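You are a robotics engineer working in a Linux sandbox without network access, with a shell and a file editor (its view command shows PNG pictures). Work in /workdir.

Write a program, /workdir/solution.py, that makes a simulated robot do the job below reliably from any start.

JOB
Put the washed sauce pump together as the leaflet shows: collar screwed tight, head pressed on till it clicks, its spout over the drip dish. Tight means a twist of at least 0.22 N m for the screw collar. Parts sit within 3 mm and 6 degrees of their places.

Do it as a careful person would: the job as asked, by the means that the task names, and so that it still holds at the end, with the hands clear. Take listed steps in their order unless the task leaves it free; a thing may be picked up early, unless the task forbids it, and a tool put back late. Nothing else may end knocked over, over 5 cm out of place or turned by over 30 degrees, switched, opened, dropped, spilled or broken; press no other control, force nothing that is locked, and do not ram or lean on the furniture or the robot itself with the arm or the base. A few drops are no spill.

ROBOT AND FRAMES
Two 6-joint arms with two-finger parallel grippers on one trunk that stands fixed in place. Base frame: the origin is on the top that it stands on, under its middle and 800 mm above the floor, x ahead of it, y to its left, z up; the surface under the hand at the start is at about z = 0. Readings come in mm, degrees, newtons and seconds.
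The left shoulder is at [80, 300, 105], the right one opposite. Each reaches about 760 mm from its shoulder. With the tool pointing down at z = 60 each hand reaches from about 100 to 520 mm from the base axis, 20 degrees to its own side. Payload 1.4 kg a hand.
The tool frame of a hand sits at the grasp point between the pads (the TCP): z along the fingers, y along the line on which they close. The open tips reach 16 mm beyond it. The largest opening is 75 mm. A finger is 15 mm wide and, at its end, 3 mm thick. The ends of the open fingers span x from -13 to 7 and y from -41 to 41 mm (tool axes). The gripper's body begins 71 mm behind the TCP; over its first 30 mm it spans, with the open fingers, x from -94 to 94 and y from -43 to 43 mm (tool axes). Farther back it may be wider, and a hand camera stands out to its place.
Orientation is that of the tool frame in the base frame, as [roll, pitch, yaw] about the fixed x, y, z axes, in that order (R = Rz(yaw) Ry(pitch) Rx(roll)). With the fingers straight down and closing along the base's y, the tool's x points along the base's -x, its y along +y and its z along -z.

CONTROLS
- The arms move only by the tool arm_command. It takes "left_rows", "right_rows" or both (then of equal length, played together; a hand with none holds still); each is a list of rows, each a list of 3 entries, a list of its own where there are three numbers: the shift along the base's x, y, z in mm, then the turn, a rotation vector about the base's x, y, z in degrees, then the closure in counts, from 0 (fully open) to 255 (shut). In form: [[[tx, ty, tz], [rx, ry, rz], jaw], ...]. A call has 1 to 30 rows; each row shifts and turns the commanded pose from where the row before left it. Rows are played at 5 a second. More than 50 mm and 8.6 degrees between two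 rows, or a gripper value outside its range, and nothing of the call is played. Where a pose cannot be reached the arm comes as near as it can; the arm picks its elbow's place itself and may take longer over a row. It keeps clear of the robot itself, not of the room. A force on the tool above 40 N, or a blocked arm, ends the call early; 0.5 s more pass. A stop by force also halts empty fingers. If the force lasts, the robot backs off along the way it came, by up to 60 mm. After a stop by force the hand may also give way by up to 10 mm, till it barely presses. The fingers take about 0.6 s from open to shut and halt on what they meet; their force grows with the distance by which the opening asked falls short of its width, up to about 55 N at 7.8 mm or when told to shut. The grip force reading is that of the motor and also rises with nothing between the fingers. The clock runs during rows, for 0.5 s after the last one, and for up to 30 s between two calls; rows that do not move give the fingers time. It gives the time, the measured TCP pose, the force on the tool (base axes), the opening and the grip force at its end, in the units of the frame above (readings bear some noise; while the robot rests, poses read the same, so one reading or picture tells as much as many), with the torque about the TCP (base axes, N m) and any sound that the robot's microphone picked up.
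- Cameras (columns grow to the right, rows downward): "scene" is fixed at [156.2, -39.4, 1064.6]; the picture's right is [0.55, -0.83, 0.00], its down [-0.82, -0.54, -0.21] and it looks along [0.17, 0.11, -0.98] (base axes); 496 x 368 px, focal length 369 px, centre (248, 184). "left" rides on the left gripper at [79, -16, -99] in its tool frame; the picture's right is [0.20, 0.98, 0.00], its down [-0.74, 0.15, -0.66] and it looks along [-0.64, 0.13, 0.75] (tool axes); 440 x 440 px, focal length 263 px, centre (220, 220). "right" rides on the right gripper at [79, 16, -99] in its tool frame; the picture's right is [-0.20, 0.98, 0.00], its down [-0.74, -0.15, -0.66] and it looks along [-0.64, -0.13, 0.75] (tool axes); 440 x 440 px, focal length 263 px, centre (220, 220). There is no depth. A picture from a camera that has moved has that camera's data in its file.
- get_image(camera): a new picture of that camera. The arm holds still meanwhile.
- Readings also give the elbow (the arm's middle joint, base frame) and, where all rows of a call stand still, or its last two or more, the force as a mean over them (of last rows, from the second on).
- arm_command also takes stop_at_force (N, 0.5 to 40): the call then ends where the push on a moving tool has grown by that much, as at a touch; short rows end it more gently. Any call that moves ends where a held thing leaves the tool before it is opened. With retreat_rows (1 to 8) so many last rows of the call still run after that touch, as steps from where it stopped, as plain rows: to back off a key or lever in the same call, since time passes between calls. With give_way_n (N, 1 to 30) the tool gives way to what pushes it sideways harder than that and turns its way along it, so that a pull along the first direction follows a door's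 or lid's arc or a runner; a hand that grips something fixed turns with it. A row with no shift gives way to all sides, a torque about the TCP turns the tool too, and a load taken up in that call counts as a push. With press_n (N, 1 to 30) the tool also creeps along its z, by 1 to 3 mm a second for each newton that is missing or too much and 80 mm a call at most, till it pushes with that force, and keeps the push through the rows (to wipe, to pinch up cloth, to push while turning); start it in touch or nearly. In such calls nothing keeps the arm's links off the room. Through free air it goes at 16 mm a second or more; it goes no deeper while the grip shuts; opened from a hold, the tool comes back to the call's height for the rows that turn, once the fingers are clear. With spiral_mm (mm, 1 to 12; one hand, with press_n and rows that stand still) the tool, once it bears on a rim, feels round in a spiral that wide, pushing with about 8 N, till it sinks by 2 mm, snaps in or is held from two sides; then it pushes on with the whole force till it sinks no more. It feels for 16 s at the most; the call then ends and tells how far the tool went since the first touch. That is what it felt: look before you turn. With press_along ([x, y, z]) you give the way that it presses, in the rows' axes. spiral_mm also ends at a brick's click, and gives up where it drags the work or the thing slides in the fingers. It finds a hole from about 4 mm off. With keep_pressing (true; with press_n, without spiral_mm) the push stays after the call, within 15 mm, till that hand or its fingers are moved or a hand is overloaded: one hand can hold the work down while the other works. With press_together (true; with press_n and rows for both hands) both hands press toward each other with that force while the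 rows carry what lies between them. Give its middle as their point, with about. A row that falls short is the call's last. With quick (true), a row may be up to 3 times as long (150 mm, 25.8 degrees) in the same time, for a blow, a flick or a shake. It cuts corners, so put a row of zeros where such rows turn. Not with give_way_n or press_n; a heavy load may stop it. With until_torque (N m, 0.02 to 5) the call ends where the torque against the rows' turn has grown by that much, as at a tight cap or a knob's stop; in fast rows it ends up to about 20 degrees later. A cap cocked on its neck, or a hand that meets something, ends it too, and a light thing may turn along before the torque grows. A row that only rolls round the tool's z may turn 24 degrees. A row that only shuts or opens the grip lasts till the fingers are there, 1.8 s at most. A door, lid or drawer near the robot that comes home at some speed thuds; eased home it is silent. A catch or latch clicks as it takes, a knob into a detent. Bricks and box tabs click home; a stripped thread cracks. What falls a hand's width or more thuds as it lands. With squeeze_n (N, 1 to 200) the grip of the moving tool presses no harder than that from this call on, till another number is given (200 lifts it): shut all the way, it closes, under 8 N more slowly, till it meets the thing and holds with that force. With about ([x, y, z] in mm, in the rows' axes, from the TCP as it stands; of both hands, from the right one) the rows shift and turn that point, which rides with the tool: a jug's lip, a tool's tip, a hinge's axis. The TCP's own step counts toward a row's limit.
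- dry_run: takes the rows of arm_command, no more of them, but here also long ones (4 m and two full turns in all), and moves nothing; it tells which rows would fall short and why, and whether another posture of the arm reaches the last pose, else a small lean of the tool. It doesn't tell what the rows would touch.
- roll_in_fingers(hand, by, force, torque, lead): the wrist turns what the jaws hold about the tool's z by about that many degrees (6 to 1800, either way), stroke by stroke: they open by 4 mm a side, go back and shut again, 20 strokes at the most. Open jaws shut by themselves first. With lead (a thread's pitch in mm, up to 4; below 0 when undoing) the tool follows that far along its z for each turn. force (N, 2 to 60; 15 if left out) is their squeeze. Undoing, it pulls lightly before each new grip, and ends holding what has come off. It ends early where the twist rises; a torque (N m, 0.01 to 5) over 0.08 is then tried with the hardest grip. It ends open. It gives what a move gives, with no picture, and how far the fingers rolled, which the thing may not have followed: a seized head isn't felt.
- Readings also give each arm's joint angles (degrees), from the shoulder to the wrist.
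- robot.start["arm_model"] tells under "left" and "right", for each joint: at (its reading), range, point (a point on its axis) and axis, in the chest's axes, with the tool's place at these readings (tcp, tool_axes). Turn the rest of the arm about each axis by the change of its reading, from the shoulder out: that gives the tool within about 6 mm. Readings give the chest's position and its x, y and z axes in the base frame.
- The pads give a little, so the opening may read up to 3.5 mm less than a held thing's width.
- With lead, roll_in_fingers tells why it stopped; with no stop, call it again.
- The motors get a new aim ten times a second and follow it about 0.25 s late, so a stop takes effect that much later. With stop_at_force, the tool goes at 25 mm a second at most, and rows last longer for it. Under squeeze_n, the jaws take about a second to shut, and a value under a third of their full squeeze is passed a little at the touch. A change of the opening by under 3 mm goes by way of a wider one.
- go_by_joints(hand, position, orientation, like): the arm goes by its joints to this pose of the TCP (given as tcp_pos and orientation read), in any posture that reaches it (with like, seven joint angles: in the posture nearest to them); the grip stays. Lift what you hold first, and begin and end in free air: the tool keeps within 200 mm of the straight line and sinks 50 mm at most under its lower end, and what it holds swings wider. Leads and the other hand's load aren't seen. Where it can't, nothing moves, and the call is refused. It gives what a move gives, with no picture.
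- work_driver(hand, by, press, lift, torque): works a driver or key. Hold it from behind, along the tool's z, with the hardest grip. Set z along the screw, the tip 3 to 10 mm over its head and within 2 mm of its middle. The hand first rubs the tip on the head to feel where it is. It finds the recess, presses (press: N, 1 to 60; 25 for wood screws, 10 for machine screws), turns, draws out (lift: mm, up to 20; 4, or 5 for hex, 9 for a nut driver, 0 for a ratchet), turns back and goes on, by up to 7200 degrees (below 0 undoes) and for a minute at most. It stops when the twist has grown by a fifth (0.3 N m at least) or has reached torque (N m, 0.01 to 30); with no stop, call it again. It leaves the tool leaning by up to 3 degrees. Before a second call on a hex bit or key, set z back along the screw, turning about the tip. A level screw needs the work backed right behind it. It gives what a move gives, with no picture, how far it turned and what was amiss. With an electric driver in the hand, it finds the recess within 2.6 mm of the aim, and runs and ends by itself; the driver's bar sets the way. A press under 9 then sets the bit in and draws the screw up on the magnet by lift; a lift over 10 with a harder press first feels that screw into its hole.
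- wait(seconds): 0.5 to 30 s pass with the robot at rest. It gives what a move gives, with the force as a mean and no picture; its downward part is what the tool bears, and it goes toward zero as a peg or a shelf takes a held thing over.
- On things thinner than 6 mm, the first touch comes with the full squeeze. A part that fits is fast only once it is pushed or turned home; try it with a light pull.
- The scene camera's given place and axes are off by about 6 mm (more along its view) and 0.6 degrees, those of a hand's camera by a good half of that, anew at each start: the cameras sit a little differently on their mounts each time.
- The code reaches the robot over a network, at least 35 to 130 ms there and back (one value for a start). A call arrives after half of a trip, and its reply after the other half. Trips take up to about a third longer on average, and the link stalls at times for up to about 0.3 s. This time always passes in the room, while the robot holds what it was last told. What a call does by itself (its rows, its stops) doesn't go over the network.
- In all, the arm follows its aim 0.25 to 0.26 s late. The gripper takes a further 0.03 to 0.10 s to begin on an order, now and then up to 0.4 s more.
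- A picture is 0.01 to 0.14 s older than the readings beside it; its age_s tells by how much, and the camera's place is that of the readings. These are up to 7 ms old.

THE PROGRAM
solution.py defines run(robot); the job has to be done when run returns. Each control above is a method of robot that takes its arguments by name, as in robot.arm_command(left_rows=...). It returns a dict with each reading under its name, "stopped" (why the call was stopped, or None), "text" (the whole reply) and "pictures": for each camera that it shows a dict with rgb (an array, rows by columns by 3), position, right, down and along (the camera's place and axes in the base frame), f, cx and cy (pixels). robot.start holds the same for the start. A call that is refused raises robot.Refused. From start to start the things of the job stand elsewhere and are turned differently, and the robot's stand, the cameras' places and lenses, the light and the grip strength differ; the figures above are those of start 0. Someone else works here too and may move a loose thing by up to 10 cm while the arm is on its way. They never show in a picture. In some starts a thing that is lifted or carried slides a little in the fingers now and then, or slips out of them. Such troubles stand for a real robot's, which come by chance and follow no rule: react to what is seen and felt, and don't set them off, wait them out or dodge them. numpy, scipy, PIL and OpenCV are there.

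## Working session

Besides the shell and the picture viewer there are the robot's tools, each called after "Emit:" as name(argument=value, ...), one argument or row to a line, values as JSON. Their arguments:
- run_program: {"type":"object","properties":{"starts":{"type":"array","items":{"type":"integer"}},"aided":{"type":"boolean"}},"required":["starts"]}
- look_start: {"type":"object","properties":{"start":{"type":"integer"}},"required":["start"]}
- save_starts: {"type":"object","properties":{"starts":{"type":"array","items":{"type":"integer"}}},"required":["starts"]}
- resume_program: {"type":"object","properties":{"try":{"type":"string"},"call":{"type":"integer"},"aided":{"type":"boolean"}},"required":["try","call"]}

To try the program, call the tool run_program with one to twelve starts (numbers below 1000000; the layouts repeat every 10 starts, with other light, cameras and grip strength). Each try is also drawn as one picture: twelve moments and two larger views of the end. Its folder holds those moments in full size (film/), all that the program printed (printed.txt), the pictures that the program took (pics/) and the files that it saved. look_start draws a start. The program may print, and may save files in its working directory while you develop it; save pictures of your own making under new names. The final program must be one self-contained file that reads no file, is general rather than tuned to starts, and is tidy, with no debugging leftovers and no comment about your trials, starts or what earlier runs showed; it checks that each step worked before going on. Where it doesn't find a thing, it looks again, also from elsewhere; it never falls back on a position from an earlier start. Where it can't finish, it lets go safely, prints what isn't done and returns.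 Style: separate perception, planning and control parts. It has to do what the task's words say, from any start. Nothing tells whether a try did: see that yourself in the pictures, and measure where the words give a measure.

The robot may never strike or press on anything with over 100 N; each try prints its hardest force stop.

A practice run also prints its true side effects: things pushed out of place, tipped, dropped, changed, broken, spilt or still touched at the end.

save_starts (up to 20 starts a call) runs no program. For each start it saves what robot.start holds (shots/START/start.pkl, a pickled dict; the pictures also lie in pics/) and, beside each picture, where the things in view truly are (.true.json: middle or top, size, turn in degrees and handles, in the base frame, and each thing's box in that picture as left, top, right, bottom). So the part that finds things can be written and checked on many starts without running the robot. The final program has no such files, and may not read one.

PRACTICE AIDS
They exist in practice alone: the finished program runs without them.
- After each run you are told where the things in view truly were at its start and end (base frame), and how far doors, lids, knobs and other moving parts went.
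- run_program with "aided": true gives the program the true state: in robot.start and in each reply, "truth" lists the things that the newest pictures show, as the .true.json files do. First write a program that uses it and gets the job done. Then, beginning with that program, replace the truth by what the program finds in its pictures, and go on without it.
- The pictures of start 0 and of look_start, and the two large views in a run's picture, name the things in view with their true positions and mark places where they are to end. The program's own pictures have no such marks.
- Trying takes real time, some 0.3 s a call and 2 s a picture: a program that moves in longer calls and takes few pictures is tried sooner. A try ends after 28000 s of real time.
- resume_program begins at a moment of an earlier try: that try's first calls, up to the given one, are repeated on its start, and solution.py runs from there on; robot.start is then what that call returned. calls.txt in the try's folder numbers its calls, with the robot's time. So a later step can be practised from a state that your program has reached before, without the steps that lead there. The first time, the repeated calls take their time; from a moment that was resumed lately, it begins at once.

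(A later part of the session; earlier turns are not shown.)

```bash
cd /workdir/dev; cat src/10_base.py src/20_shapes.py
```

```text
"""Puts the sauce pump together: dish, lid, barrel, ball, spring, piston, collar, head.

Lengths are in mm and angles in radians, unless a name or a comment says degrees.
"""
import copy
from dataclasses import dataclass
from functools import cached_property, lru_cache

import cv2
import numpy as np
from scipy.sparse.csgraph import dijkstra
from scipy.spatial import ConvexHull
from scipy.spatial.distance import cdist
from scipy.spatial.transform import Rotation

cv2.setNumThreads(1)
rad, norm = np.radians, np.linalg.norm
UP = np.array([0.0, 0.0, 1.0])
HANDS = ("left", "right")


class Trouble(Exception):
    """A step did not work out."""


# =====================================================================================
# Geometry
# =====================================================================================

def spin(axis, angle):
    """Rotation matrices about the x (0), y (1) or z (2) axis."""
    angle = np.asarray(angle, float)
    i, j = (axis + 1) % 3, (axis + 2) % 3
    R = np.zeros(angle.shape + (3, 3))
    R[..., axis, axis] = 1
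    R[..., i, i] = R[..., j, j] = np.cos(angle)
    R[..., j, i] = np.sin(angle)
    R[..., i, j] = -R[..., j, i]
    return R


def exp(vector):
    return Rotation.from_rotvec(vector).as_matrix()


def log(R):
    return Rotation.from_matrix(R).as_rotvec()


def unit(v):
    return v / np.maximum(norm(v, axis=-1, keepdims=True), 1e-9)


def skew(v):
    return np.array([[0, -v[2], v[1]], [v[2], 0, -v[0]], [-v[1], v[0], 0]])


def wrap(angle, period=2 * np.pi):
    return (angle + period / 2) % period - period / 2


def swing(a, b):
    """The shortest rotation that takes direction a to direction b."""
    axis = np.cross(a, b)
    return exp(unit(axis) * np.arctan2(norm(axis), a @ b))


class Pose:
    """A rigid motion, or an array of them."""

    def __init__(self, p=(0, 0, 0), R=np.eye(3)):
        self.p, self.R = np.asarray(p, float), np.asarray(R, float)

    def __matmul__(self, other):
        return Pose(self.p + (self.R @ other.p[..., None])[..., 0], self.R @ other.R)

    def __getitem__(self, i):
        return Pose(self.p[i], self.R[i])

    def __call__(self, points):
        points = np.asarray(points, float)
        return points @ np.swapaxes(self.R, -1, -2) + (self.p[..., None, :] if points.ndim > 1 else self.p)

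    def local(self, points):
        return (points - self.p) @ self.R

    def inv(self):
        back = np.swapaxes(self.R, -1, -2)
        return Pose(-(back @ self.p[..., None])[..., 0], back)

    def moved(self, shift):
        return Pose(self.p + shift, self.R)

    def nudged(self, twist):
        return Pose(self.p + twist[:3], exp(twist[3:]) @ self.R)

    def twist_from(self, other):
        return np.r_[self.p - other.p, log(self.R @ other.R.T)]

    @property
    def axis(self):
        return self.R[..., 2]

    @property
    def yaw(self):
        return np.arctan2(self.R[1, 0], self.R[0, 0])


def standing(x, y, z, yaw=0.0):
    return Pose((x, y, z), spin(2, yaw))


def carry_twist(arm):
    """Turns a twist about one point into the same twist about a point `arm` away."""
    A = np.eye(6)
    A[:3, 3:] = -skew(arm)
    return A


def spread(shift, turn_degrees):
    """Covariance of a pose, from standard deviations along and about the axes."""
    return np.diag(np.r_[np.ones(3) * shift, np.ones(3) * rad(turn_degrees)] ** 2)


# =====================================================================================
# The arms: joints count from an upright upper arm, right-handed about z, y, y, y, z, x
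# =====================================================================================

ARM_BASE = {"left": np.array([60.0, 300, 105]), "right": np.array([60.0, -300, 105])}
JOINT_AXES = (2, 1, 1, 1, 2, 0)
LINKS = np.array([[20, 0, 0], [0, 0, 264], [245, 0, 60], [74, 0, 0], [0, 0, 0], [166.25, 0, -44]])
JOINT_LOW = rad([-148, -88, -66, -88, -88, -118])
JOINT_HIGH = rad([148, 118, 85, 88, 88, 118])
FULL_OPENING = 75.0


def camera_mount(hand):
    side = 1 if hand == "left" else -1
    right, along = unit(np.array([[0.203 * side, 0.979, 0], [-0.642, 0.133 * side, 0.755]]))
    down = unit(np.cross(along, right))
    return Pose((79, -16 * side, -99), np.c_[np.cross(down, along), down, along])


MOUNT = {hand: camera_mount(hand) for hand in HANDS}


def chain(hand, q, links=LINKS):
    """The joints' points and axes, and the pose of the tool."""
    q = np.asarray(q)
    p, R = np.broadcast_to(ARM_BASE[hand], q.shape[:-1] + (3,)), np.eye(3)
    points, axes = [], []
    for j, axis in enumerate(JOINT_AXES):
        R = R @ spin(axis, q[..., j])
        points.append(p)
        axes.append(R[..., axis])
        p = p + R @ links[j]
    return np.stack(points, -2), np.stack(axes, -2), Pose(p, R @ spin(1, np.pi / 2))


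def forward(hand, q):
    return chain(hand, q)[2]


def inverse(hand, tool):
    """Joint angles for tool poses, and their room to the nearest limit (below 0: out of reach)."""
    wrist = tool.p - tool.R @ np.array([-LINKS[5, 2], 0, LINKS[5, 0]]) - ARM_BASE[hand]
    turn = np.arctan2(wrist[..., 1], wrist[..., 0])
    M = spin(2, -turn) @ tool.R @ spin(1, -np.pi / 2)
    pitch = np.arctan2(-M[..., 2, 0], M[..., 0, 0])
    out = np.hypot(wrist[..., 0], wrist[..., 1]) - LINKS[0, 0] - LINKS[3, 0] * np.cos(pitch)
    up = wrist[..., 2] + LINKS[3, 0] * np.sin(pitch)
    upper, fore = LINKS[1, 2], norm(LINKS[2])
    bend = np.arccos(np.clip((out ** 2 + up ** 2 - upper ** 2 - fore ** 2) / (2 * upper * fore), -1, 1))
    shoulder = np.arctan2(out, up) - np.arctan2(fore * np.sin(bend), upper + fore * np.cos(bend))
    elbow = bend - np.arctan2(LINKS[2, 0], LINKS[2, 2])
    q = np.stack([turn, shoulder, elbow, pitch - shoulder - elbow, np.arcsin(np.clip(M[..., 1, 0], -1, 1)),
                  np.arctan2(-M[..., 1, 2], M[..., 1, 1])], -1)
    return q, np.minimum(q - JOINT_LOW, JOINT_HIGH - q).min(-1)


def gravity_torques(points, axes, tool):
    """What the arm's own weight asks of each joint, in N m."""
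    centres = np.array([(points[1] + points[2]) / 2, (points[2] + points[3]) / 2, (points[3] + points[4]) / 2,
                        points[4], points[4] + 75 * tool.axis])
    weights = np.array([14.4, 9.6, 4.6, 3.9, 6.9])
    moments = [weights[max(j - 1, 0):] @ (centres[max(j - 1, 0):] - points[j]) for j in range(6)]
    return (np.cross(moments, -UP) * axes).sum(1) / 1000


def tool_axes(heading, lean):
    """Fingers down, the camera behind them as seen along `heading`; a lean below 0 lowers the camera."""
    return spin(2, heading) @ spin(1, np.pi + np.asarray(lean))


def read_joints(reply, hand):
    """Joint angles from the tool's pose, which is read more finely than they are."""
    R = Rotation.from_euler("xyz", reply[hand + "_orientation"], degrees=True).as_matrix()
    return inverse(hand, Pose(reply[hand + "_tcp_pos"], R))[0]



# =====================================================================================
# Models of the things: edges that show in pictures, and solids that hide and collide
# =====================================================================================

class Block:
    """The convex solid around some corners."""

    def __init__(self, corners):
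        planes = np.unique(ConvexHull(corners).equations.round(6), axis=0)
        self.normals, self.offsets = planes[:, :3], planes[:, 3]
        corners = np.array(corners, float)
        self.cloud = np.unique((corners[:, None] + corners).reshape(-1, 3) / 2, axis=0)

    def distance(self, points):
        return (points @ self.normals.T + self.offsets).max(-1)

    def crossing(self, points, rays, margin):
        """Where rays from the points enter and leave the solid, in ray lengths."""
        rate = rays @ self.normals.T
        rate = np.where(np.abs(rate) < 1e-9, 1e-9, rate)
        t = (margin - points @ self.normals.T - self.offsets) / rate
        return np.where(rate < 0, t, -np.inf).max(-1), np.where(rate > 0, t, np.inf).min(-1)


class Drum:
    """An upright cylinder."""

    def __init__(self, radius, low, high, at):
        self.radius, self.low, self.high, self.at = radius, low, high, np.asarray(at, float)
        rim = radius * spin(2, rad(np.arange(0, 360, 60)))[:, :, 0] + (*at, 0)
        self.cloud = np.vstack([rim + z * UP for z in np.linspace(low, high, 2 + int((high - low) / 30))])

    def distance(self, points):
        side = norm(points[..., :2] - self.at, axis=-1) - self.radius
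        end = np.maximum(self.low - points[..., 2], points[..., 2] - self.high)
        return np.where((side > 0) & (end > 0), np.hypot(side, end), np.maximum(side, end))

    def crossing(self, points, rays, margin):
        rays = np.where(np.abs(rays) < 1e-9, 1e-9, rays)
        out = points[:, :2] - self.at
        a, b = (rays[:, :2] ** 2).sum(1), (out * rays[:, :2]).sum(1)
        root = np.sqrt(np.maximum(b * b - a * ((out ** 2).sum(1) - (self.radius + margin) ** 2), 0))
        ends = (np.array([[self.low - margin], [self.high + margin]]) - points[:, 2]) / rays[:, 2]
        return np.maximum((-b - root) / a, ends.min(0)), np.minimum((root - b) / a, ends.max(0))


class Shape:
    """A thing in its own frame, whose origin is the middle of its underside."""

    def __init__(self):
        self.edges, self.tubes, self.domes, self.solids = [], [], [], []

    def line(self, a, b, step=3.0):
        a, b = np.array(a, float), np.array(b, float)
        count = max(2, round(norm(b - a) / step))
        self.edges.append((a + np.outer((np.arange(count) + 0.5) / count, b - a), np.tile(unit(b - a), (count, 1))))
        return self

    def rectangle(self, width, depth, z, at=(0, 0), trim=0.0, step=4.0):
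        (x, y), w, d = at, width / 2, depth / 2
        for s in (1, -1):
            self.line((x - w + trim, y + s * d, z), (x + w - trim, y + s * d, z), step)
            self.line((x + s * w, y - d + trim, z), (x + s * w, y + d - trim, z), step)
        return self

    def ring(self, radius, z, at=(0, 0)):
        turns = spin(2, np.linspace(0, 2 * np.pi, int(np.clip(2.4 * radius, 16, 48)), endpoint=False))
        self.edges.append((radius * turns[:, :, 0] + (*at, z), turns[:, :, 1]))
        return self

    def tube(self, a, b, radius):
        self.tubes.append((np.array(a, float), np.array(b, float), radius))
        return self

    def dome(self, z, radius, half_height):
        self.domes.append((z * UP, np.array([radius, radius, half_height])))
        return self

    def box(self, width, depth, low, high, at=(0, 0)):
        self.solids.append(Block([(at[0] + x * width / 2, at[1] + y * depth / 2, z)
                                  for x in (1, -1) for y in (1, -1) for z in (low, high)]))
        return self

    def drum(self, radius, low, high, at=(0, 0)):
        self.solids.append(Drum(radius, low, high, at))
        return self

    def column(self, radius, low, high):
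        return self.drum(radius, low, high).tube(low * UP, high * UP, radius)

    def outline(self, eye):
        """Points on the edges as seen from `eye`, their directions, and the edge each belongs to."""
        edges = list(self.edges)
        for a, b, radius in self.tubes:
            along = unit(b - a)
            out = eye - a - along * ((eye - a) @ along)
            near = min(radius / norm(out), 0.999)
            side = np.cross(along, unit(out)) * np.sqrt(1 - near ** 2)
            count = max(2, int(norm(b - a) / 2.5))
            core = a + np.outer((np.arange(count) + 0.5) / count, b - a) + radius * near * unit(out)
            edges += [(core + s * radius * side, np.tile(along, (count, 1))) for s in (1, -1)]
        for centre, radii in self.domes:
            out = (eye - centre) / radii
            near = min(1 / norm(out), 0.999)
            turns = swing(UP, unit(out)) @ spin(2, np.linspace(0, 2 * np.pi, int(16 + radii[0]), endpoint=False))
            edges.append((centre + radii * (near * unit(out) + np.sqrt(1 - near ** 2) * turns[:, :, 0]),
                          unit(radii * turns[:, :, 1])))
        owner = np.repeat(np.arange(len(edges)), [len(points) for points, _ in edges])
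        return np.vstack([e[0] for e in edges]), np.vstack([e[1] for e in edges]), owner

    def hides(self, points, eye, margin):
        hidden = np.zeros(len(points), bool)
        for solid in self.solids:
            enter, leave = solid.crossing(points, eye - points, margin)
            hidden |= (leave > np.maximum(enter, 0)) & (enter < 1)
        return hidden

    def distance(self, points):
        return np.min([solid.distance(points) for solid in self.solids], 0)

    @cached_property
    def cloud(self):
        return np.vstack([solid.cloud for solid in self.solids])

    @cached_property
    def middle(self):
        return (self.cloud.min(0) + self.cloud.max(0)) / 2

    @cached_property
    def extent(self):
        return norm(self.cloud - self.middle, axis=1).max()


CLOTH_Z, BOARD_Z, BOARD_SIZE = 48.0, 54.0, 250.0
PAN_AT, PAN_TOP, POCKET_AT, PLATE_TOP = (0, 32.0), 100.0, (0, -52.4), 14.5
LABEL = np.array([(-40.2, -14, 42.3), (40.2, -14, 42.3), (40.2, -14, 80), (-40.2, -14, 80)])
LID_PLATE, NECK_TOP = 12.7, 29.0
BARREL_LENGTH, FLANGE = 88.0, 3.0


def plate_shape():
    shape = Shape().box(BOARD_SIZE, BOARD_SIZE, 0, 6)
    return shape.rectangle(BOARD_SIZE, BOARD_SIZE, 6, step=7).rectangle(BOARD_SIZE, BOARD_SIZE, 0, step=9)


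def board_shape():
    shape = plate_shape()
    shape.rectangle(41, 41, 36, (92, 85)).ring(14.2, 36, (92, 85)).box(41, 41, 6, 36, (92, 85))
    return shape.drum(6, 6, 12, (35, -25)).drum(7, 6, 9, (90, -25)).drum(5, 6, 18, (-98, -22)) \
        .box(8, 22, 6, 20, (-60, -22))


def stand_shape():
    shape = Shape().rectangle(111.7, 92, PAN_TOP, PAN_AT, 3).rectangle(103.9, 84.2, PAN_TOP, PAN_AT, 2)
    shape.box(111.7, 92, 0, PAN_TOP, PAN_AT).box(124, 167, 0, PLATE_TOP)
    shape.rectangle(124, 167, PLATE_TOP, trim=8, step=6).rectangle(72, 50, PLATE_TOP, POCKET_AT, 3)
    for a, b in zip(LABEL, np.roll(LABEL, 1, 0)):
        shape.line(a, b)
    for x in (-55.4, 55.4):
        for y in (-45.5, 45.5):
            shape.line((x, PAN_AT[1] + y, PLATE_TOP), (x, PAN_AT[1] + y, PAN_TOP), 6)
    return shape


def dish_shape():
    shape = Shape().box(62, 42, 0, 17.5)
    for s in (1, -1):
        shape.tube((-26, 23.1 * s, 19), (26, 23.1 * s, 19), 1.15).tube((33.15 * s, -16, 19), (33.15 * s, 16, 19), 1.15)
    return shape


BOARD_PLATE = plate_shape()
SHAPES = {
    "board": board_shape(),
    "stand": stand_shape(),
    "dish": dish_shape(),
    "lid": Shape().rectangle(116, 96, LID_PLATE).box(116, 96, LID_PLATE - 3, LID_PLATE).box(102, 82, 0, LID_PLATE)
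    .ring(19.4, NECK_TOP).ring(13.8, NECK_TOP).column(19.4, LID_PLATE, NECK_TOP),
    "barrel": Shape().ring(18.65, BARREL_LENGTH).ring(10.15, BARREL_LENGTH)
    .drum(18.65, BARREL_LENGTH - FLANGE, BARREL_LENGTH).drum(12, 0, 8).column(13.65, 8, BARREL_LENGTH - FLANGE),
    "ball": Shape().dome(7, 6.9, 6.9).drum(4.9, 2.1, 11.9),
    "spring": Shape().ring(9, 39).ring(9, 1).column(9.05, 0, 39),
    "piston": Shape().ring(4.7, 74.5).column(5, 13, 74.5).column(9.5, 0, 13).ring(9.5, 13).ring(9.5, 0),
    "collar": Shape().ring(26.15, 19.6).ring(5.7, 19.6).ring(26.15, 0).column(26.15, 0, 19.6),
    "head": Shape().dome(27, 19.6, 6.5).drum(17, 24.5, 29.5).drum(9, 0, 25).tube((0, -22, 20), (0, -68, 20), 3.55)
    .box(4.8, 76, 17.6, 22.4, (0, -45)),
}

LYING = {name: Pose((-length / 2, 0, height), spin(1, rad(90 - slope))) for name, length, height, slope in
         (("barrel", 88, 13.4, 3.4), ("spring", 40, 9.2, 0), ("piston", 75, 10.3, -4.1))}


def finger_outline(gap):
    """The edges of both fingers, in the tool's frame."""
    corners = np.array([(-53, 1.7, -42), (-10.4, 0, 13.7), (7.3, 0, 18.6), (6.3, 2.9, 14.6), (7.3, 6.7, -11.5),
                        (8.4, 23.5, -55)]) + (0, gap / 2, 0)
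    shape = Shape()
    for side in (1, -1):
        ends = corners[0 if gap > 40 else 2:] * (1, side, 1)
        for a, b in zip(ends, ends[1:]):
            shape.line(a + 0.15 * (b - a), a + 0.85 * (b - a), 2.0)
    return shape


@lru_cache(maxsize=None)
def gripper_shape(gap):
    """The bulk of the gripper and its camera, in the tool's frame."""
    shape = Shape().box(110, gap + 50, -100, -56, (-40, 0)).drum(36, -210, -100, (-44, 0))
    levels = [(18, 5, 7.3, 1), (14, -10.4, 7.3, 3), (-11.5, -30, 7.5, 6.7), (-56, -63, 8.4, 23.5)]
    for side in (1, -1):
        for piece in (levels[:3], levels[2:]):
            shape.solids.append(Block([(x, side * (gap / 2 + y), z) for z, far, near, thick in piece
                                       for x in (far, near) for y in (0, thick)]))
    return shape
```

```bash
cd /workdir/dev; cat src/30_picture.py src/40_belief.py src/50_find.py
```

```text
# =====================================================================================
# Perception: edges in pictures
# =====================================================================================

def sample(image, pixels):
    """The image's values at pixel positions of shape (a, b, 2)."""
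    return cv2.remap(image, np.ascontiguousarray(pixels, np.float32), None, cv2.INTER_LINEAR)


def doubled(normals):
    """Directions with their angle doubled, so that both senses of an edge count the same."""
    return np.stack([normals[..., 0] ** 2 - normals[..., 1] ** 2, 2 * normals[..., 0] * normals[..., 1]], -1)


def blueness(rgb):
    """About 0.4 on the board, 0 on anything grey and below -0.4 on red, whatever the colour cast."""
    red, green, blue = cv2.GaussianBlur(rgb.astype(np.float32), (0, 0), 0.7).transpose(2, 0, 1)
    tint = (green + blue - 2 * red) / (green + blue + 30)
    return tint - np.median(tint[np.abs(tint) < 0.18])


@dataclass
class Shot:
    """A picture as it came, with the arms' readings at the time."""
    camera: str
    data: dict
    joints: dict
    gaps: dict

    def picture(self):
        return Picture(self.camera, self.data, self.data["rgb"])

    def board_picture(self):
        """A picture in which nothing shows but the board's blue."""
        blue = np.clip(blueness(self.data["rgb"]) / 0.14 - 1, 0, 1)
        return Picture(self.camera, self.data, np.dstack([60 + 120 * blue] * 3))


class Picture:
    """A camera's picture, with what is needed to find edges in it."""

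    def __init__(self, camera, data, rgb):
        self.camera, self.rgb, self.f = camera, rgb, data["f"]
        self.centre = np.array([data["cx"], data["cy"]]) - 0.5
        tone = cv2.GaussianBlur((self.rgb.astype(np.float32) / 255) ** 0.6 * 255, (0, 0), 0.7)
        self.gx, self.gy = (cv2.Sobel(tone, cv2.CV_32F, *d, scale=1 / 8) for d in ((1, 0), (0, 1)))
        xx, yy, xy = (self.gx ** 2).mean(-1), (self.gy ** 2).mean(-1), (self.gx * self.gy).mean(-1)
        strength = np.sqrt((xx + yy + np.hypot(xx - yy, 2 * xy)) / 2)
        self.faint = float(np.clip(2.2 * np.percentile(strength, 20), 1.2, 4.0))
        angle = np.arctan2(2 * xy, xx - yy) / 2
        across = np.dstack([np.cos(angle), np.sin(angle)])
        grid = np.indices(strength.shape)[::-1].transpose(1, 2, 0)
        crest = (strength >= sample(strength, grid + across)) & (strength > sample(strength, grid - across))
        weight = crest * strength ** 2 / (strength ** 2 + (1.6 * self.faint) ** 2)
        self.crests = (doubled(across) * weight[..., None]).astype(np.float32)
        self.fields = {}

    @cached_property
    def blue(self):
        return blueness(self.rgb)

    def field(self, blur):
        """Thin edges as doubled directions, smeared so that a clear edge peaks at about 1."""
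        if blur not in self.fields:
            self.fields[blur] = cv2.GaussianBlur(self.crests, (0, 0), blur) * np.float32(2.4 * blur)
        return self.fields[blur]

    def project(self, local):
        """Pixels of points in the camera's frame."""
        return local[..., :2] / np.maximum(local[..., 2:], 1) * self.f + self.centre

    def inside(self, local, border=3):
        height, width = self.rgb.shape[:2]
        pixels = self.project(local)
        return (local[..., 2] > 25) & (pixels > border).all(-1) & (pixels < (width - border, height - border)).all(-1)

    def normals(self, local, tangents):
        along = unit(self.project(local + 0.1 * tangents) - self.project(local))
        return np.stack([-along[..., 1], along[..., 0]], -1)

    def nearest_edges(self, pixels, normals, reach):
        """How far along each normal the best edge lies, and whether there is one."""
        steps = np.arange(-reach - 0.5, reach + 0.6, 0.5)
        track = pixels[:, None] + normals[:, None] * steps[:, None]
        gx, gy = sample(self.gx, track), sample(self.gy, track)
        nx, ny = normals[:, :1, None], normals[:, 1:, None]
        across, along = np.sqrt(((gx * nx + gy * ny) ** 2).mean(-1)), np.sqrt(((gy * nx - gx * ny) ** 2).mean(-1))
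        before, here, after = across[:, :-2], across[:, 1:-1], across[:, 2:]
        peak = (here >= before) & (here > after) & (here > self.faint) & (here > 1.8 * along[:, 1:-1])
        merit = peak * np.sqrt(np.minimum(here, 12)) * np.exp(-0.5 * (steps[1:-1] / (0.6 * reach)) ** 2)
        best = np.arange(len(pixels)), merit.argmax(1)
        bend = np.minimum(before[best] - 2 * here[best] + after[best], -1e-6)
        found = merit[best] > 0
        return found * (steps[1:-1][best[1]] + 0.25 * (before[best] - after[best]) / bend), found


@dataclass
class Match:
    """How a thing lies in a picture, as a twist from where it was expected."""
    twist: np.ndarray
    information: np.ndarray
    pull: np.ndarray
    support: float
    pinned: float
    count: int


class Outline:
    """The edge points of a thing that a camera should see."""

    def __init__(self, picture, camera, shape, pose, blockers):
        self.picture, self.camera, self.pose = picture, camera, pose
        eye = pose.local(camera.p)
        points, tangents, edge = shape.outline(eye)
        local = camera.local(pose(points))
        way = np.cumsum(np.minimum(norm(np.diff(picture.project(local), axis=0, prepend=0), axis=1), 1.5))
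        seen = (np.diff(way // 1.5, prepend=-1) > 0) & picture.inside(local) & ~shape.hides(points, eye, -0.4)
        for other, at, margin in blockers:
            if seen.any():
                seen[seen] = ~other.hides(at.local(pose(points[seen])), at.local(camera.p), margin)
        self.points, self.tangents, self.edge = points[seen], tangents[seen], edge[seen]

    def __len__(self):
        return len(self.points)

    def place(self, twist):
        """Pixels, normals and depths, and how the pixels move with a further twist."""
        pose = self.pose.nudged(twist)
        arm = self.points @ pose.R.T
        local = self.camera.local(arm + pose.p)
        normals = self.picture.normals(local, self.tangents @ pose.R.T @ self.camera.R)
        depth = np.maximum(local[:, 2], 1)
        slope = np.concatenate([np.broadcast_to(np.eye(2), (len(arm), 2, 2)),
                                -local[:, :2, None] / depth[:, None, None]], 2)
        slope = slope @ self.camera.R.T * (self.picture.f / depth)[:, None, None]
        motion = np.concatenate([slope, np.cross(arm[:, None], slope)], 2)
        return self.picture.project(local), normals, depth, motion

    def edges(self, twist, reach):
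        """For each point: its normal, how it moves along it, how far off the picture's edge is, and its weight."""
        pixels, normals, depth, motion = self.place(twist)
        offset, found = self.picture.nearest_edges(pixels, normals, reach)
        sharing = np.minimum(np.bincount(self.edge)[self.edge], 14)
        trust = found / (0.5 ** 2 + sharing * (0.2 ** 2 + (0.15 * self.picture.f / depth) ** 2))
        return normals, np.einsum("ni,nij->nj", normals, motion), offset, trust


def search_twist(outlines, root):
    """The twist, within a spread of root @ root.T, that lays the outlines best on their pictures' edges."""
    stride = max(1, sum(map(len, outlines)) // (70 + 40 * len(outlines)))
    placed = [[values[::stride] for values in outline.place(np.zeros(6))] for outline in outlines]
    across = np.vstack([np.einsum("ni,nij->nj", normals, motion) for _, normals, _, motion in placed]) @ root
    _, sizes, modes = np.linalg.svd(across / np.sqrt(len(across)), full_matrices=False)
    modes, sizes = root @ modes[sizes > 0.5].T, sizes[sizes > 0.5]
    if not len(sizes):
        return np.zeros(6)
    random, count = np.random.default_rng(0), int(np.clip(12 * np.prod(np.maximum(sizes, 1)), 200, 4000))
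    guesses = np.vstack([0 * sizes, 1.3 * random.standard_normal((count, len(sizes)))])
    for blur, keep, step in ((2.5, 24, 1.5), (1.5, 10, 0.7), (0.9, 1, 0)):
        merit = -0.008 * (guesses ** 2).sum(1)
        for outline, (pixels, normals, _, motion) in zip(outlines, placed):
            moved = pixels[:, None] + (motion @ modes @ guesses.T).transpose(0, 2, 1)
            merit += np.einsum("nkc,nc->k", sample(outline.picture.field(blur), moved), doubled(normals)) / len(across)
        best = guesses[np.argsort(-merit)[:keep]]
        jitter = random.standard_normal((25 * keep, len(sizes))) * np.minimum(step / sizes, 0.7)
        guesses = np.vstack([best, np.repeat(best, 25, 0) + jitter])
    return modes @ best[0]


def fit_outlines(outlines, covariance, tolerance=0.9):
    """Lays one thing's outlines on their pictures' edges, given the spread of where the thing may be."""
    values, vectors = np.linalg.eigh(covariance)
    root = vectors * np.sqrt(np.maximum(values, 1e-12))
    twist = search_twist(outlines, root)
    for reach in (3.0, 2.0, 1.5 * tolerance / 0.9):
        normals, J, offset, trust = map(np.concatenate, zip(*(outline.edges(twist, reach) for outline in outlines)))
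        wanted = offset + J @ twist
        for _ in range(3):
            weight = trust / (1 + ((wanted - J @ twist) / (0.35 * reach)) ** 2)
            information, pull = J.T @ (J * weight[:, None]), J.T @ (weight * wanted)
            twist = root @ np.linalg.solve(np.eye(6) + root.T @ information @ root, root.T @ pull)
    good = (trust > 0) & (np.abs(wanted - J @ twist) < tolerance)
    return Match(twist, information, pull, good.mean(), np.linalg.eigvalsh(normals[good].T @ normals[good])[0], len(good))


# =====================================================================================
# Perception: one Kalman filter for the arms' errors, the cameras and the things
# =====================================================================================

OFFSET, SAG, WANDER, BASE, TIP = (slice(6 * i, 6 * i + 6) for i in range(5))
WANDER_SIZE = rad([0.15, 0.12, 0.12, 0.15, 0.15, 0.15])
ARM_DOUBT = np.r_[rad([1.6] * 6), rad([0.01, 0.15, 0.2, 0.5, 0.5, 0.5]), WANDER_SIZE,
                  [2.0] * 3, rad([0.2] * 3), [0.7] * 3, rad([0.2] * 3)]


class Belief:
    """A tree of frames with their joint uncertainty. A hand's frame is its true tool pose."""

    def __init__(self, joints, scene_camera):
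        self.joints, self.gaps = dict(joints), dict.fromkeys(HANDS, FULL_OPENING)
        self.value, self.slot, self.parent, self.P = {}, {}, {}, np.zeros((0, 0))
        for hand in HANDS:
            self.put(hand, np.zeros(len(ARM_DOUBT)), np.diag(ARM_DOUBT ** 2))
            self.put(hand + " camera", MOUNT[hand], spread(2.7, 0.3), hand)
        self.put("scene camera", scene_camera, spread((6, 6, 10), 0.65))

    def put(self, name, value, covariance, parent=None):
        """Sets a frame anew, relative to its parent."""
        if name not in self.slot:
            self.slot[name] = slice(len(self.P), len(self.P) + len(covariance))
            self.P = np.pad(self.P, (0, len(covariance)))
        slot = self.slot[name]
        self.P[slot], self.P[:, slot] = 0, 0
        self.P[slot, slot] = covariance
        self.value[name], self.parent[name] = value, parent

    def drop(self, name):
        self.value.pop(name, None)

    def things(self):
        return [name for name in SHAPES if name in self.value]

    def root(self, name):
        """The hand that carries a frame, else the thing that it rests on in the end."""
        return name if self.parent[name] is None else self.root(self.parent[name])

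    def tool(self, hand, q):
        """The true tool pose at these readings, and how it depends on the arm's errors."""
        errors = self.value[hand]
        load = gravity_torques(*chain(hand, q))
        points, axes, tool = chain(hand, q + errors[OFFSET] + errors[SAG] * load + errors[WANDER])
        by_joint = np.vstack([np.cross(axes, tool.p - points).T, axes.T])
        J = np.hstack([by_joint, by_joint * load, by_joint, carry_twist(tool.p - ARM_BASE[hand]),
                       np.kron(np.eye(2), tool.R)])
        return tool.nudged(J[:, BASE] @ errors[BASE] + J[:, TIP] @ errors[TIP]), J

    def frame(self, name):
        """A frame's pose, and its twist for a change of the state."""
        if name is None:
            return Pose(), np.zeros((6, len(self.P)))
        above, J = self.frame(self.parent[name])
        if name in HANDS:
            pose, J[:, self.slot[name]] = self.tool(name, self.joints[name])
            return pose, J
        pose = above @ self.value[name]
        J = carry_twist(pose.p - above.p) @ J
        J[:, self.slot[name]] += np.kron(np.eye(2), above.R)
        return pose, J

    def pose(self, name):
        return self.frame(name)[0]

    def relative(self, name, other):
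        """Both poses, and the twist of the first against the second for a change of the state."""
        (pose, J), (base, J_base) = self.frame(name), self.frame(other)
        return pose, base, J - carry_twist(pose.p - base.p) @ J_base

    def doubt(self, name, other, point=(0, 0, 0)):
        """The covariance of a point of one frame against another frame."""
        pose, _, J = self.relative(name, other)
        J = carry_twist(pose.R @ point) @ J
        return J @ self.P @ J.T

    def readings_for(self, hand, tool):
        """The joint readings at which the tool truly has this pose."""
        q = inverse(hand, tool)[0]
        for _ in range(4):
            q = inverse(hand, forward(hand, q).nudged(tool.twist_from(self.tool(hand, q)[0])))[0]
        return q

    def learn(self, J, information, pull):
        PJ = self.P @ J.T
        gain = PJ @ np.linalg.inv(np.eye(len(J)) + information @ J @ PJ)
        change = gain @ pull
        self.P -= gain @ information @ PJ.T
        self.P = (self.P + self.P.T) / 2
        for name, value in self.value.items():
            step = change[self.slot[name]]
            self.value[name] = value.nudged(step) if isinstance(value, Pose) else value + step

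    def measure(self, J, errors, deviations):
        weights = 1 / np.asarray(deviations, float) ** 2
        self.learn(np.atleast_2d(J), np.diag(weights), weights * errors)

    def loosen(self, name, covariance, point=(0, 0, 0)):
        """Allows for a thing having moved about one of its points."""
        A = carry_twist(-self.value[name].R @ point)
        self.P[self.slot[name], self.slot[name]] += A @ covariance @ A.T

    def attach(self, name, parent):
        """From now on the frame moves with that parent."""
        pose, above, J = self.relative(name, parent)
        F = np.eye(len(self.P))
        F[self.slot[name]] = np.kron(np.eye(2), above.R.T) @ J
        self.P = F @ self.P @ F.T
        self.value[name], self.parent[name] = above.inv() @ pose, parent

    def arm_moved(self, hand, q):
        """New readings: the part of the joints' error that wanders fades with the way gone."""
        way = np.abs(q - self.joints[hand])
        kept = np.exp(-way.max() / rad(60) - np.minimum(way / rad(6), 0.25))
        slots = np.arange(len(self.P))[self.slot[hand]][WANDER]
        self.value[hand][WANDER] *= kept
        self.P[slots] *= kept[:, None]
        self.P[:, slots] *= kept
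        self.P[slots, slots] += (1 - kept ** 2) * WANDER_SIZE ** 2
        self.joints[hand] = q

    def read(self, joints, gaps):
        for hand in HANDS:
            self.arm_moved(hand, joints[hand])
        self.gaps = dict(gaps)

    def blockers(self, camera, but=None):
        """All that can hide something from a camera, each with a margin for its doubt."""
        found = [(SHAPES[name], self.pose(name), -0.4) for name in self.things() if name != but]
        for hand in HANDS:
            found.append((gripper_shape(round(self.gaps[hand])), self.pose(hand), 1.0 if hand == camera else 5.0))
            if hand != camera:
                found += [(LINK_SHAPE, pose, 0.0) for pose in link_poses(hand, self.joints[hand])]
        return found

    def see_fingers(self, picture):
        hand = picture.camera
        tool, camera, J = self.relative(hand, hand + " camera")
        held = [(SHAPES[name], self.pose(name), 1.5) for name in self.things() if self.root(name) == hand]
        outline = Outline(picture, camera, finger_outline(self.gaps[hand]), tool, held)
        if len(outline) > 20:
            match = fit_outlines([outline], J @ self.P @ J.T)
            if match.support > 0.6:
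                self.learn(J, match.information / 2, match.pull / 2)

    def see_board_roughly(self, picture):
        """Updates loosely from a picture of the board's blue alone. Gives the number of edge points that fit."""
        pose, camera, J = self.relative("board", picture.camera + " camera")
        outline = Outline(picture, camera, BOARD_PLATE, pose, self.blockers(picture.camera, "board"))
        if len(outline) < 40:
            return 0
        match = fit_outlines([outline], J @ self.P @ J.T, 1.5)
        if match.support < 0.3 or match.pinned < 6:
            return 0
        self.learn(J, match.information / 20, match.pull / 20)
        return match.support * match.count

    def see(self, picture, name, upset=None):
        """Looks for a thing near where it is thought to be, or as far off as an `upset` may have put it.

        Gives the match, False if the thing is not there, and None if too little of it is in view to tell.
        """
        shape, (pose, camera, J) = SHAPES[name], self.relative(name, picture.camera + " camera")
        if not picture.inside(camera.local(pose(shape.middle)), -150):
            return None
        outline = Outline(picture, camera, shape, pose, self.blockers(picture.camera, name))
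        if len(outline) < 12:
            return None
        match = fit_outlines([outline], J @ self.P @ J.T)
        if upset is not None and match.support < 0.85:
            upset_belief = copy.deepcopy(self)
            upset_belief.loosen(name, *upset)
            rival = fit_outlines([outline], J @ upset_belief.P @ J.T)
            if rival.support > max(match.support + 0.12, 0.62 + 1.5 / len(outline) ** 0.8) and rival.pinned > 2.5:
                match, self.P = rival, upset_belief.P
        if match.support < 0.5 + 1.5 / len(outline) ** 0.8:
            return False
        if match.pinned < 2.5:
            return None
        self.learn(J, match.information, match.pull)
        return match

    def look(self, picture, upsets=None):
        """Updates from a picture: the big things first, the ones that may have been upset last."""
        upsets = upsets or {}
        def order(name):
            return name not in ("board", "stand", "lid"), name in upsets, -SHAPES[name].extent
        return {name: self.see(picture, name, upsets.get(name)) for name in sorted(self.things(), key=order)}


LINK_SHAPE = Shape().drum(48, -30, 280)


def link_poses(hand, q):
    """Frames along the upper arm and the forearm."""
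    points = chain(hand, q)[0]
    return [Pose(a, swing(UP, unit(b - a))) for a, b in ((points[1], points[2]), (points[2], points[4]))]


# =====================================================================================
# Perception: finding things whose place is not known
# =====================================================================================

def find_board(belief, shot):
    """Puts the board, the largest blue thing in the scene camera's picture, into the belief."""
    picture, camera = shot.board_picture(), belief.pose("scene camera")
    count, labels, stats, _ = cv2.connectedComponentsWithStats((picture.rgb[..., 0] > 120).astype(np.uint8))
    if count < 2 or stats[1:, cv2.CC_STAT_AREA].max() < 1000:
        return False
    pixels = np.argwhere(labels == 1 + stats[1:, cv2.CC_STAT_AREA].argmax())[:, ::-1]
    rays = np.c_[(pixels - picture.centre) / picture.f, np.ones(len(pixels))] @ camera.R.T
    points = camera.p + rays * (BOARD_Z - camera.p[2]) / rays[:, 2:]
    (x, y), _, turn = cv2.minAreaRect(points[:, :2].astype(np.float32))
    belief.put("board", standing(x, y, CLOTH_Z, wrap(rad(turn), np.pi / 2) - np.pi / 2),
               spread((12, 12, 0.3), (0.05, 0.05, 5)))
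    return belief.see_board_roughly(picture) > 0
```

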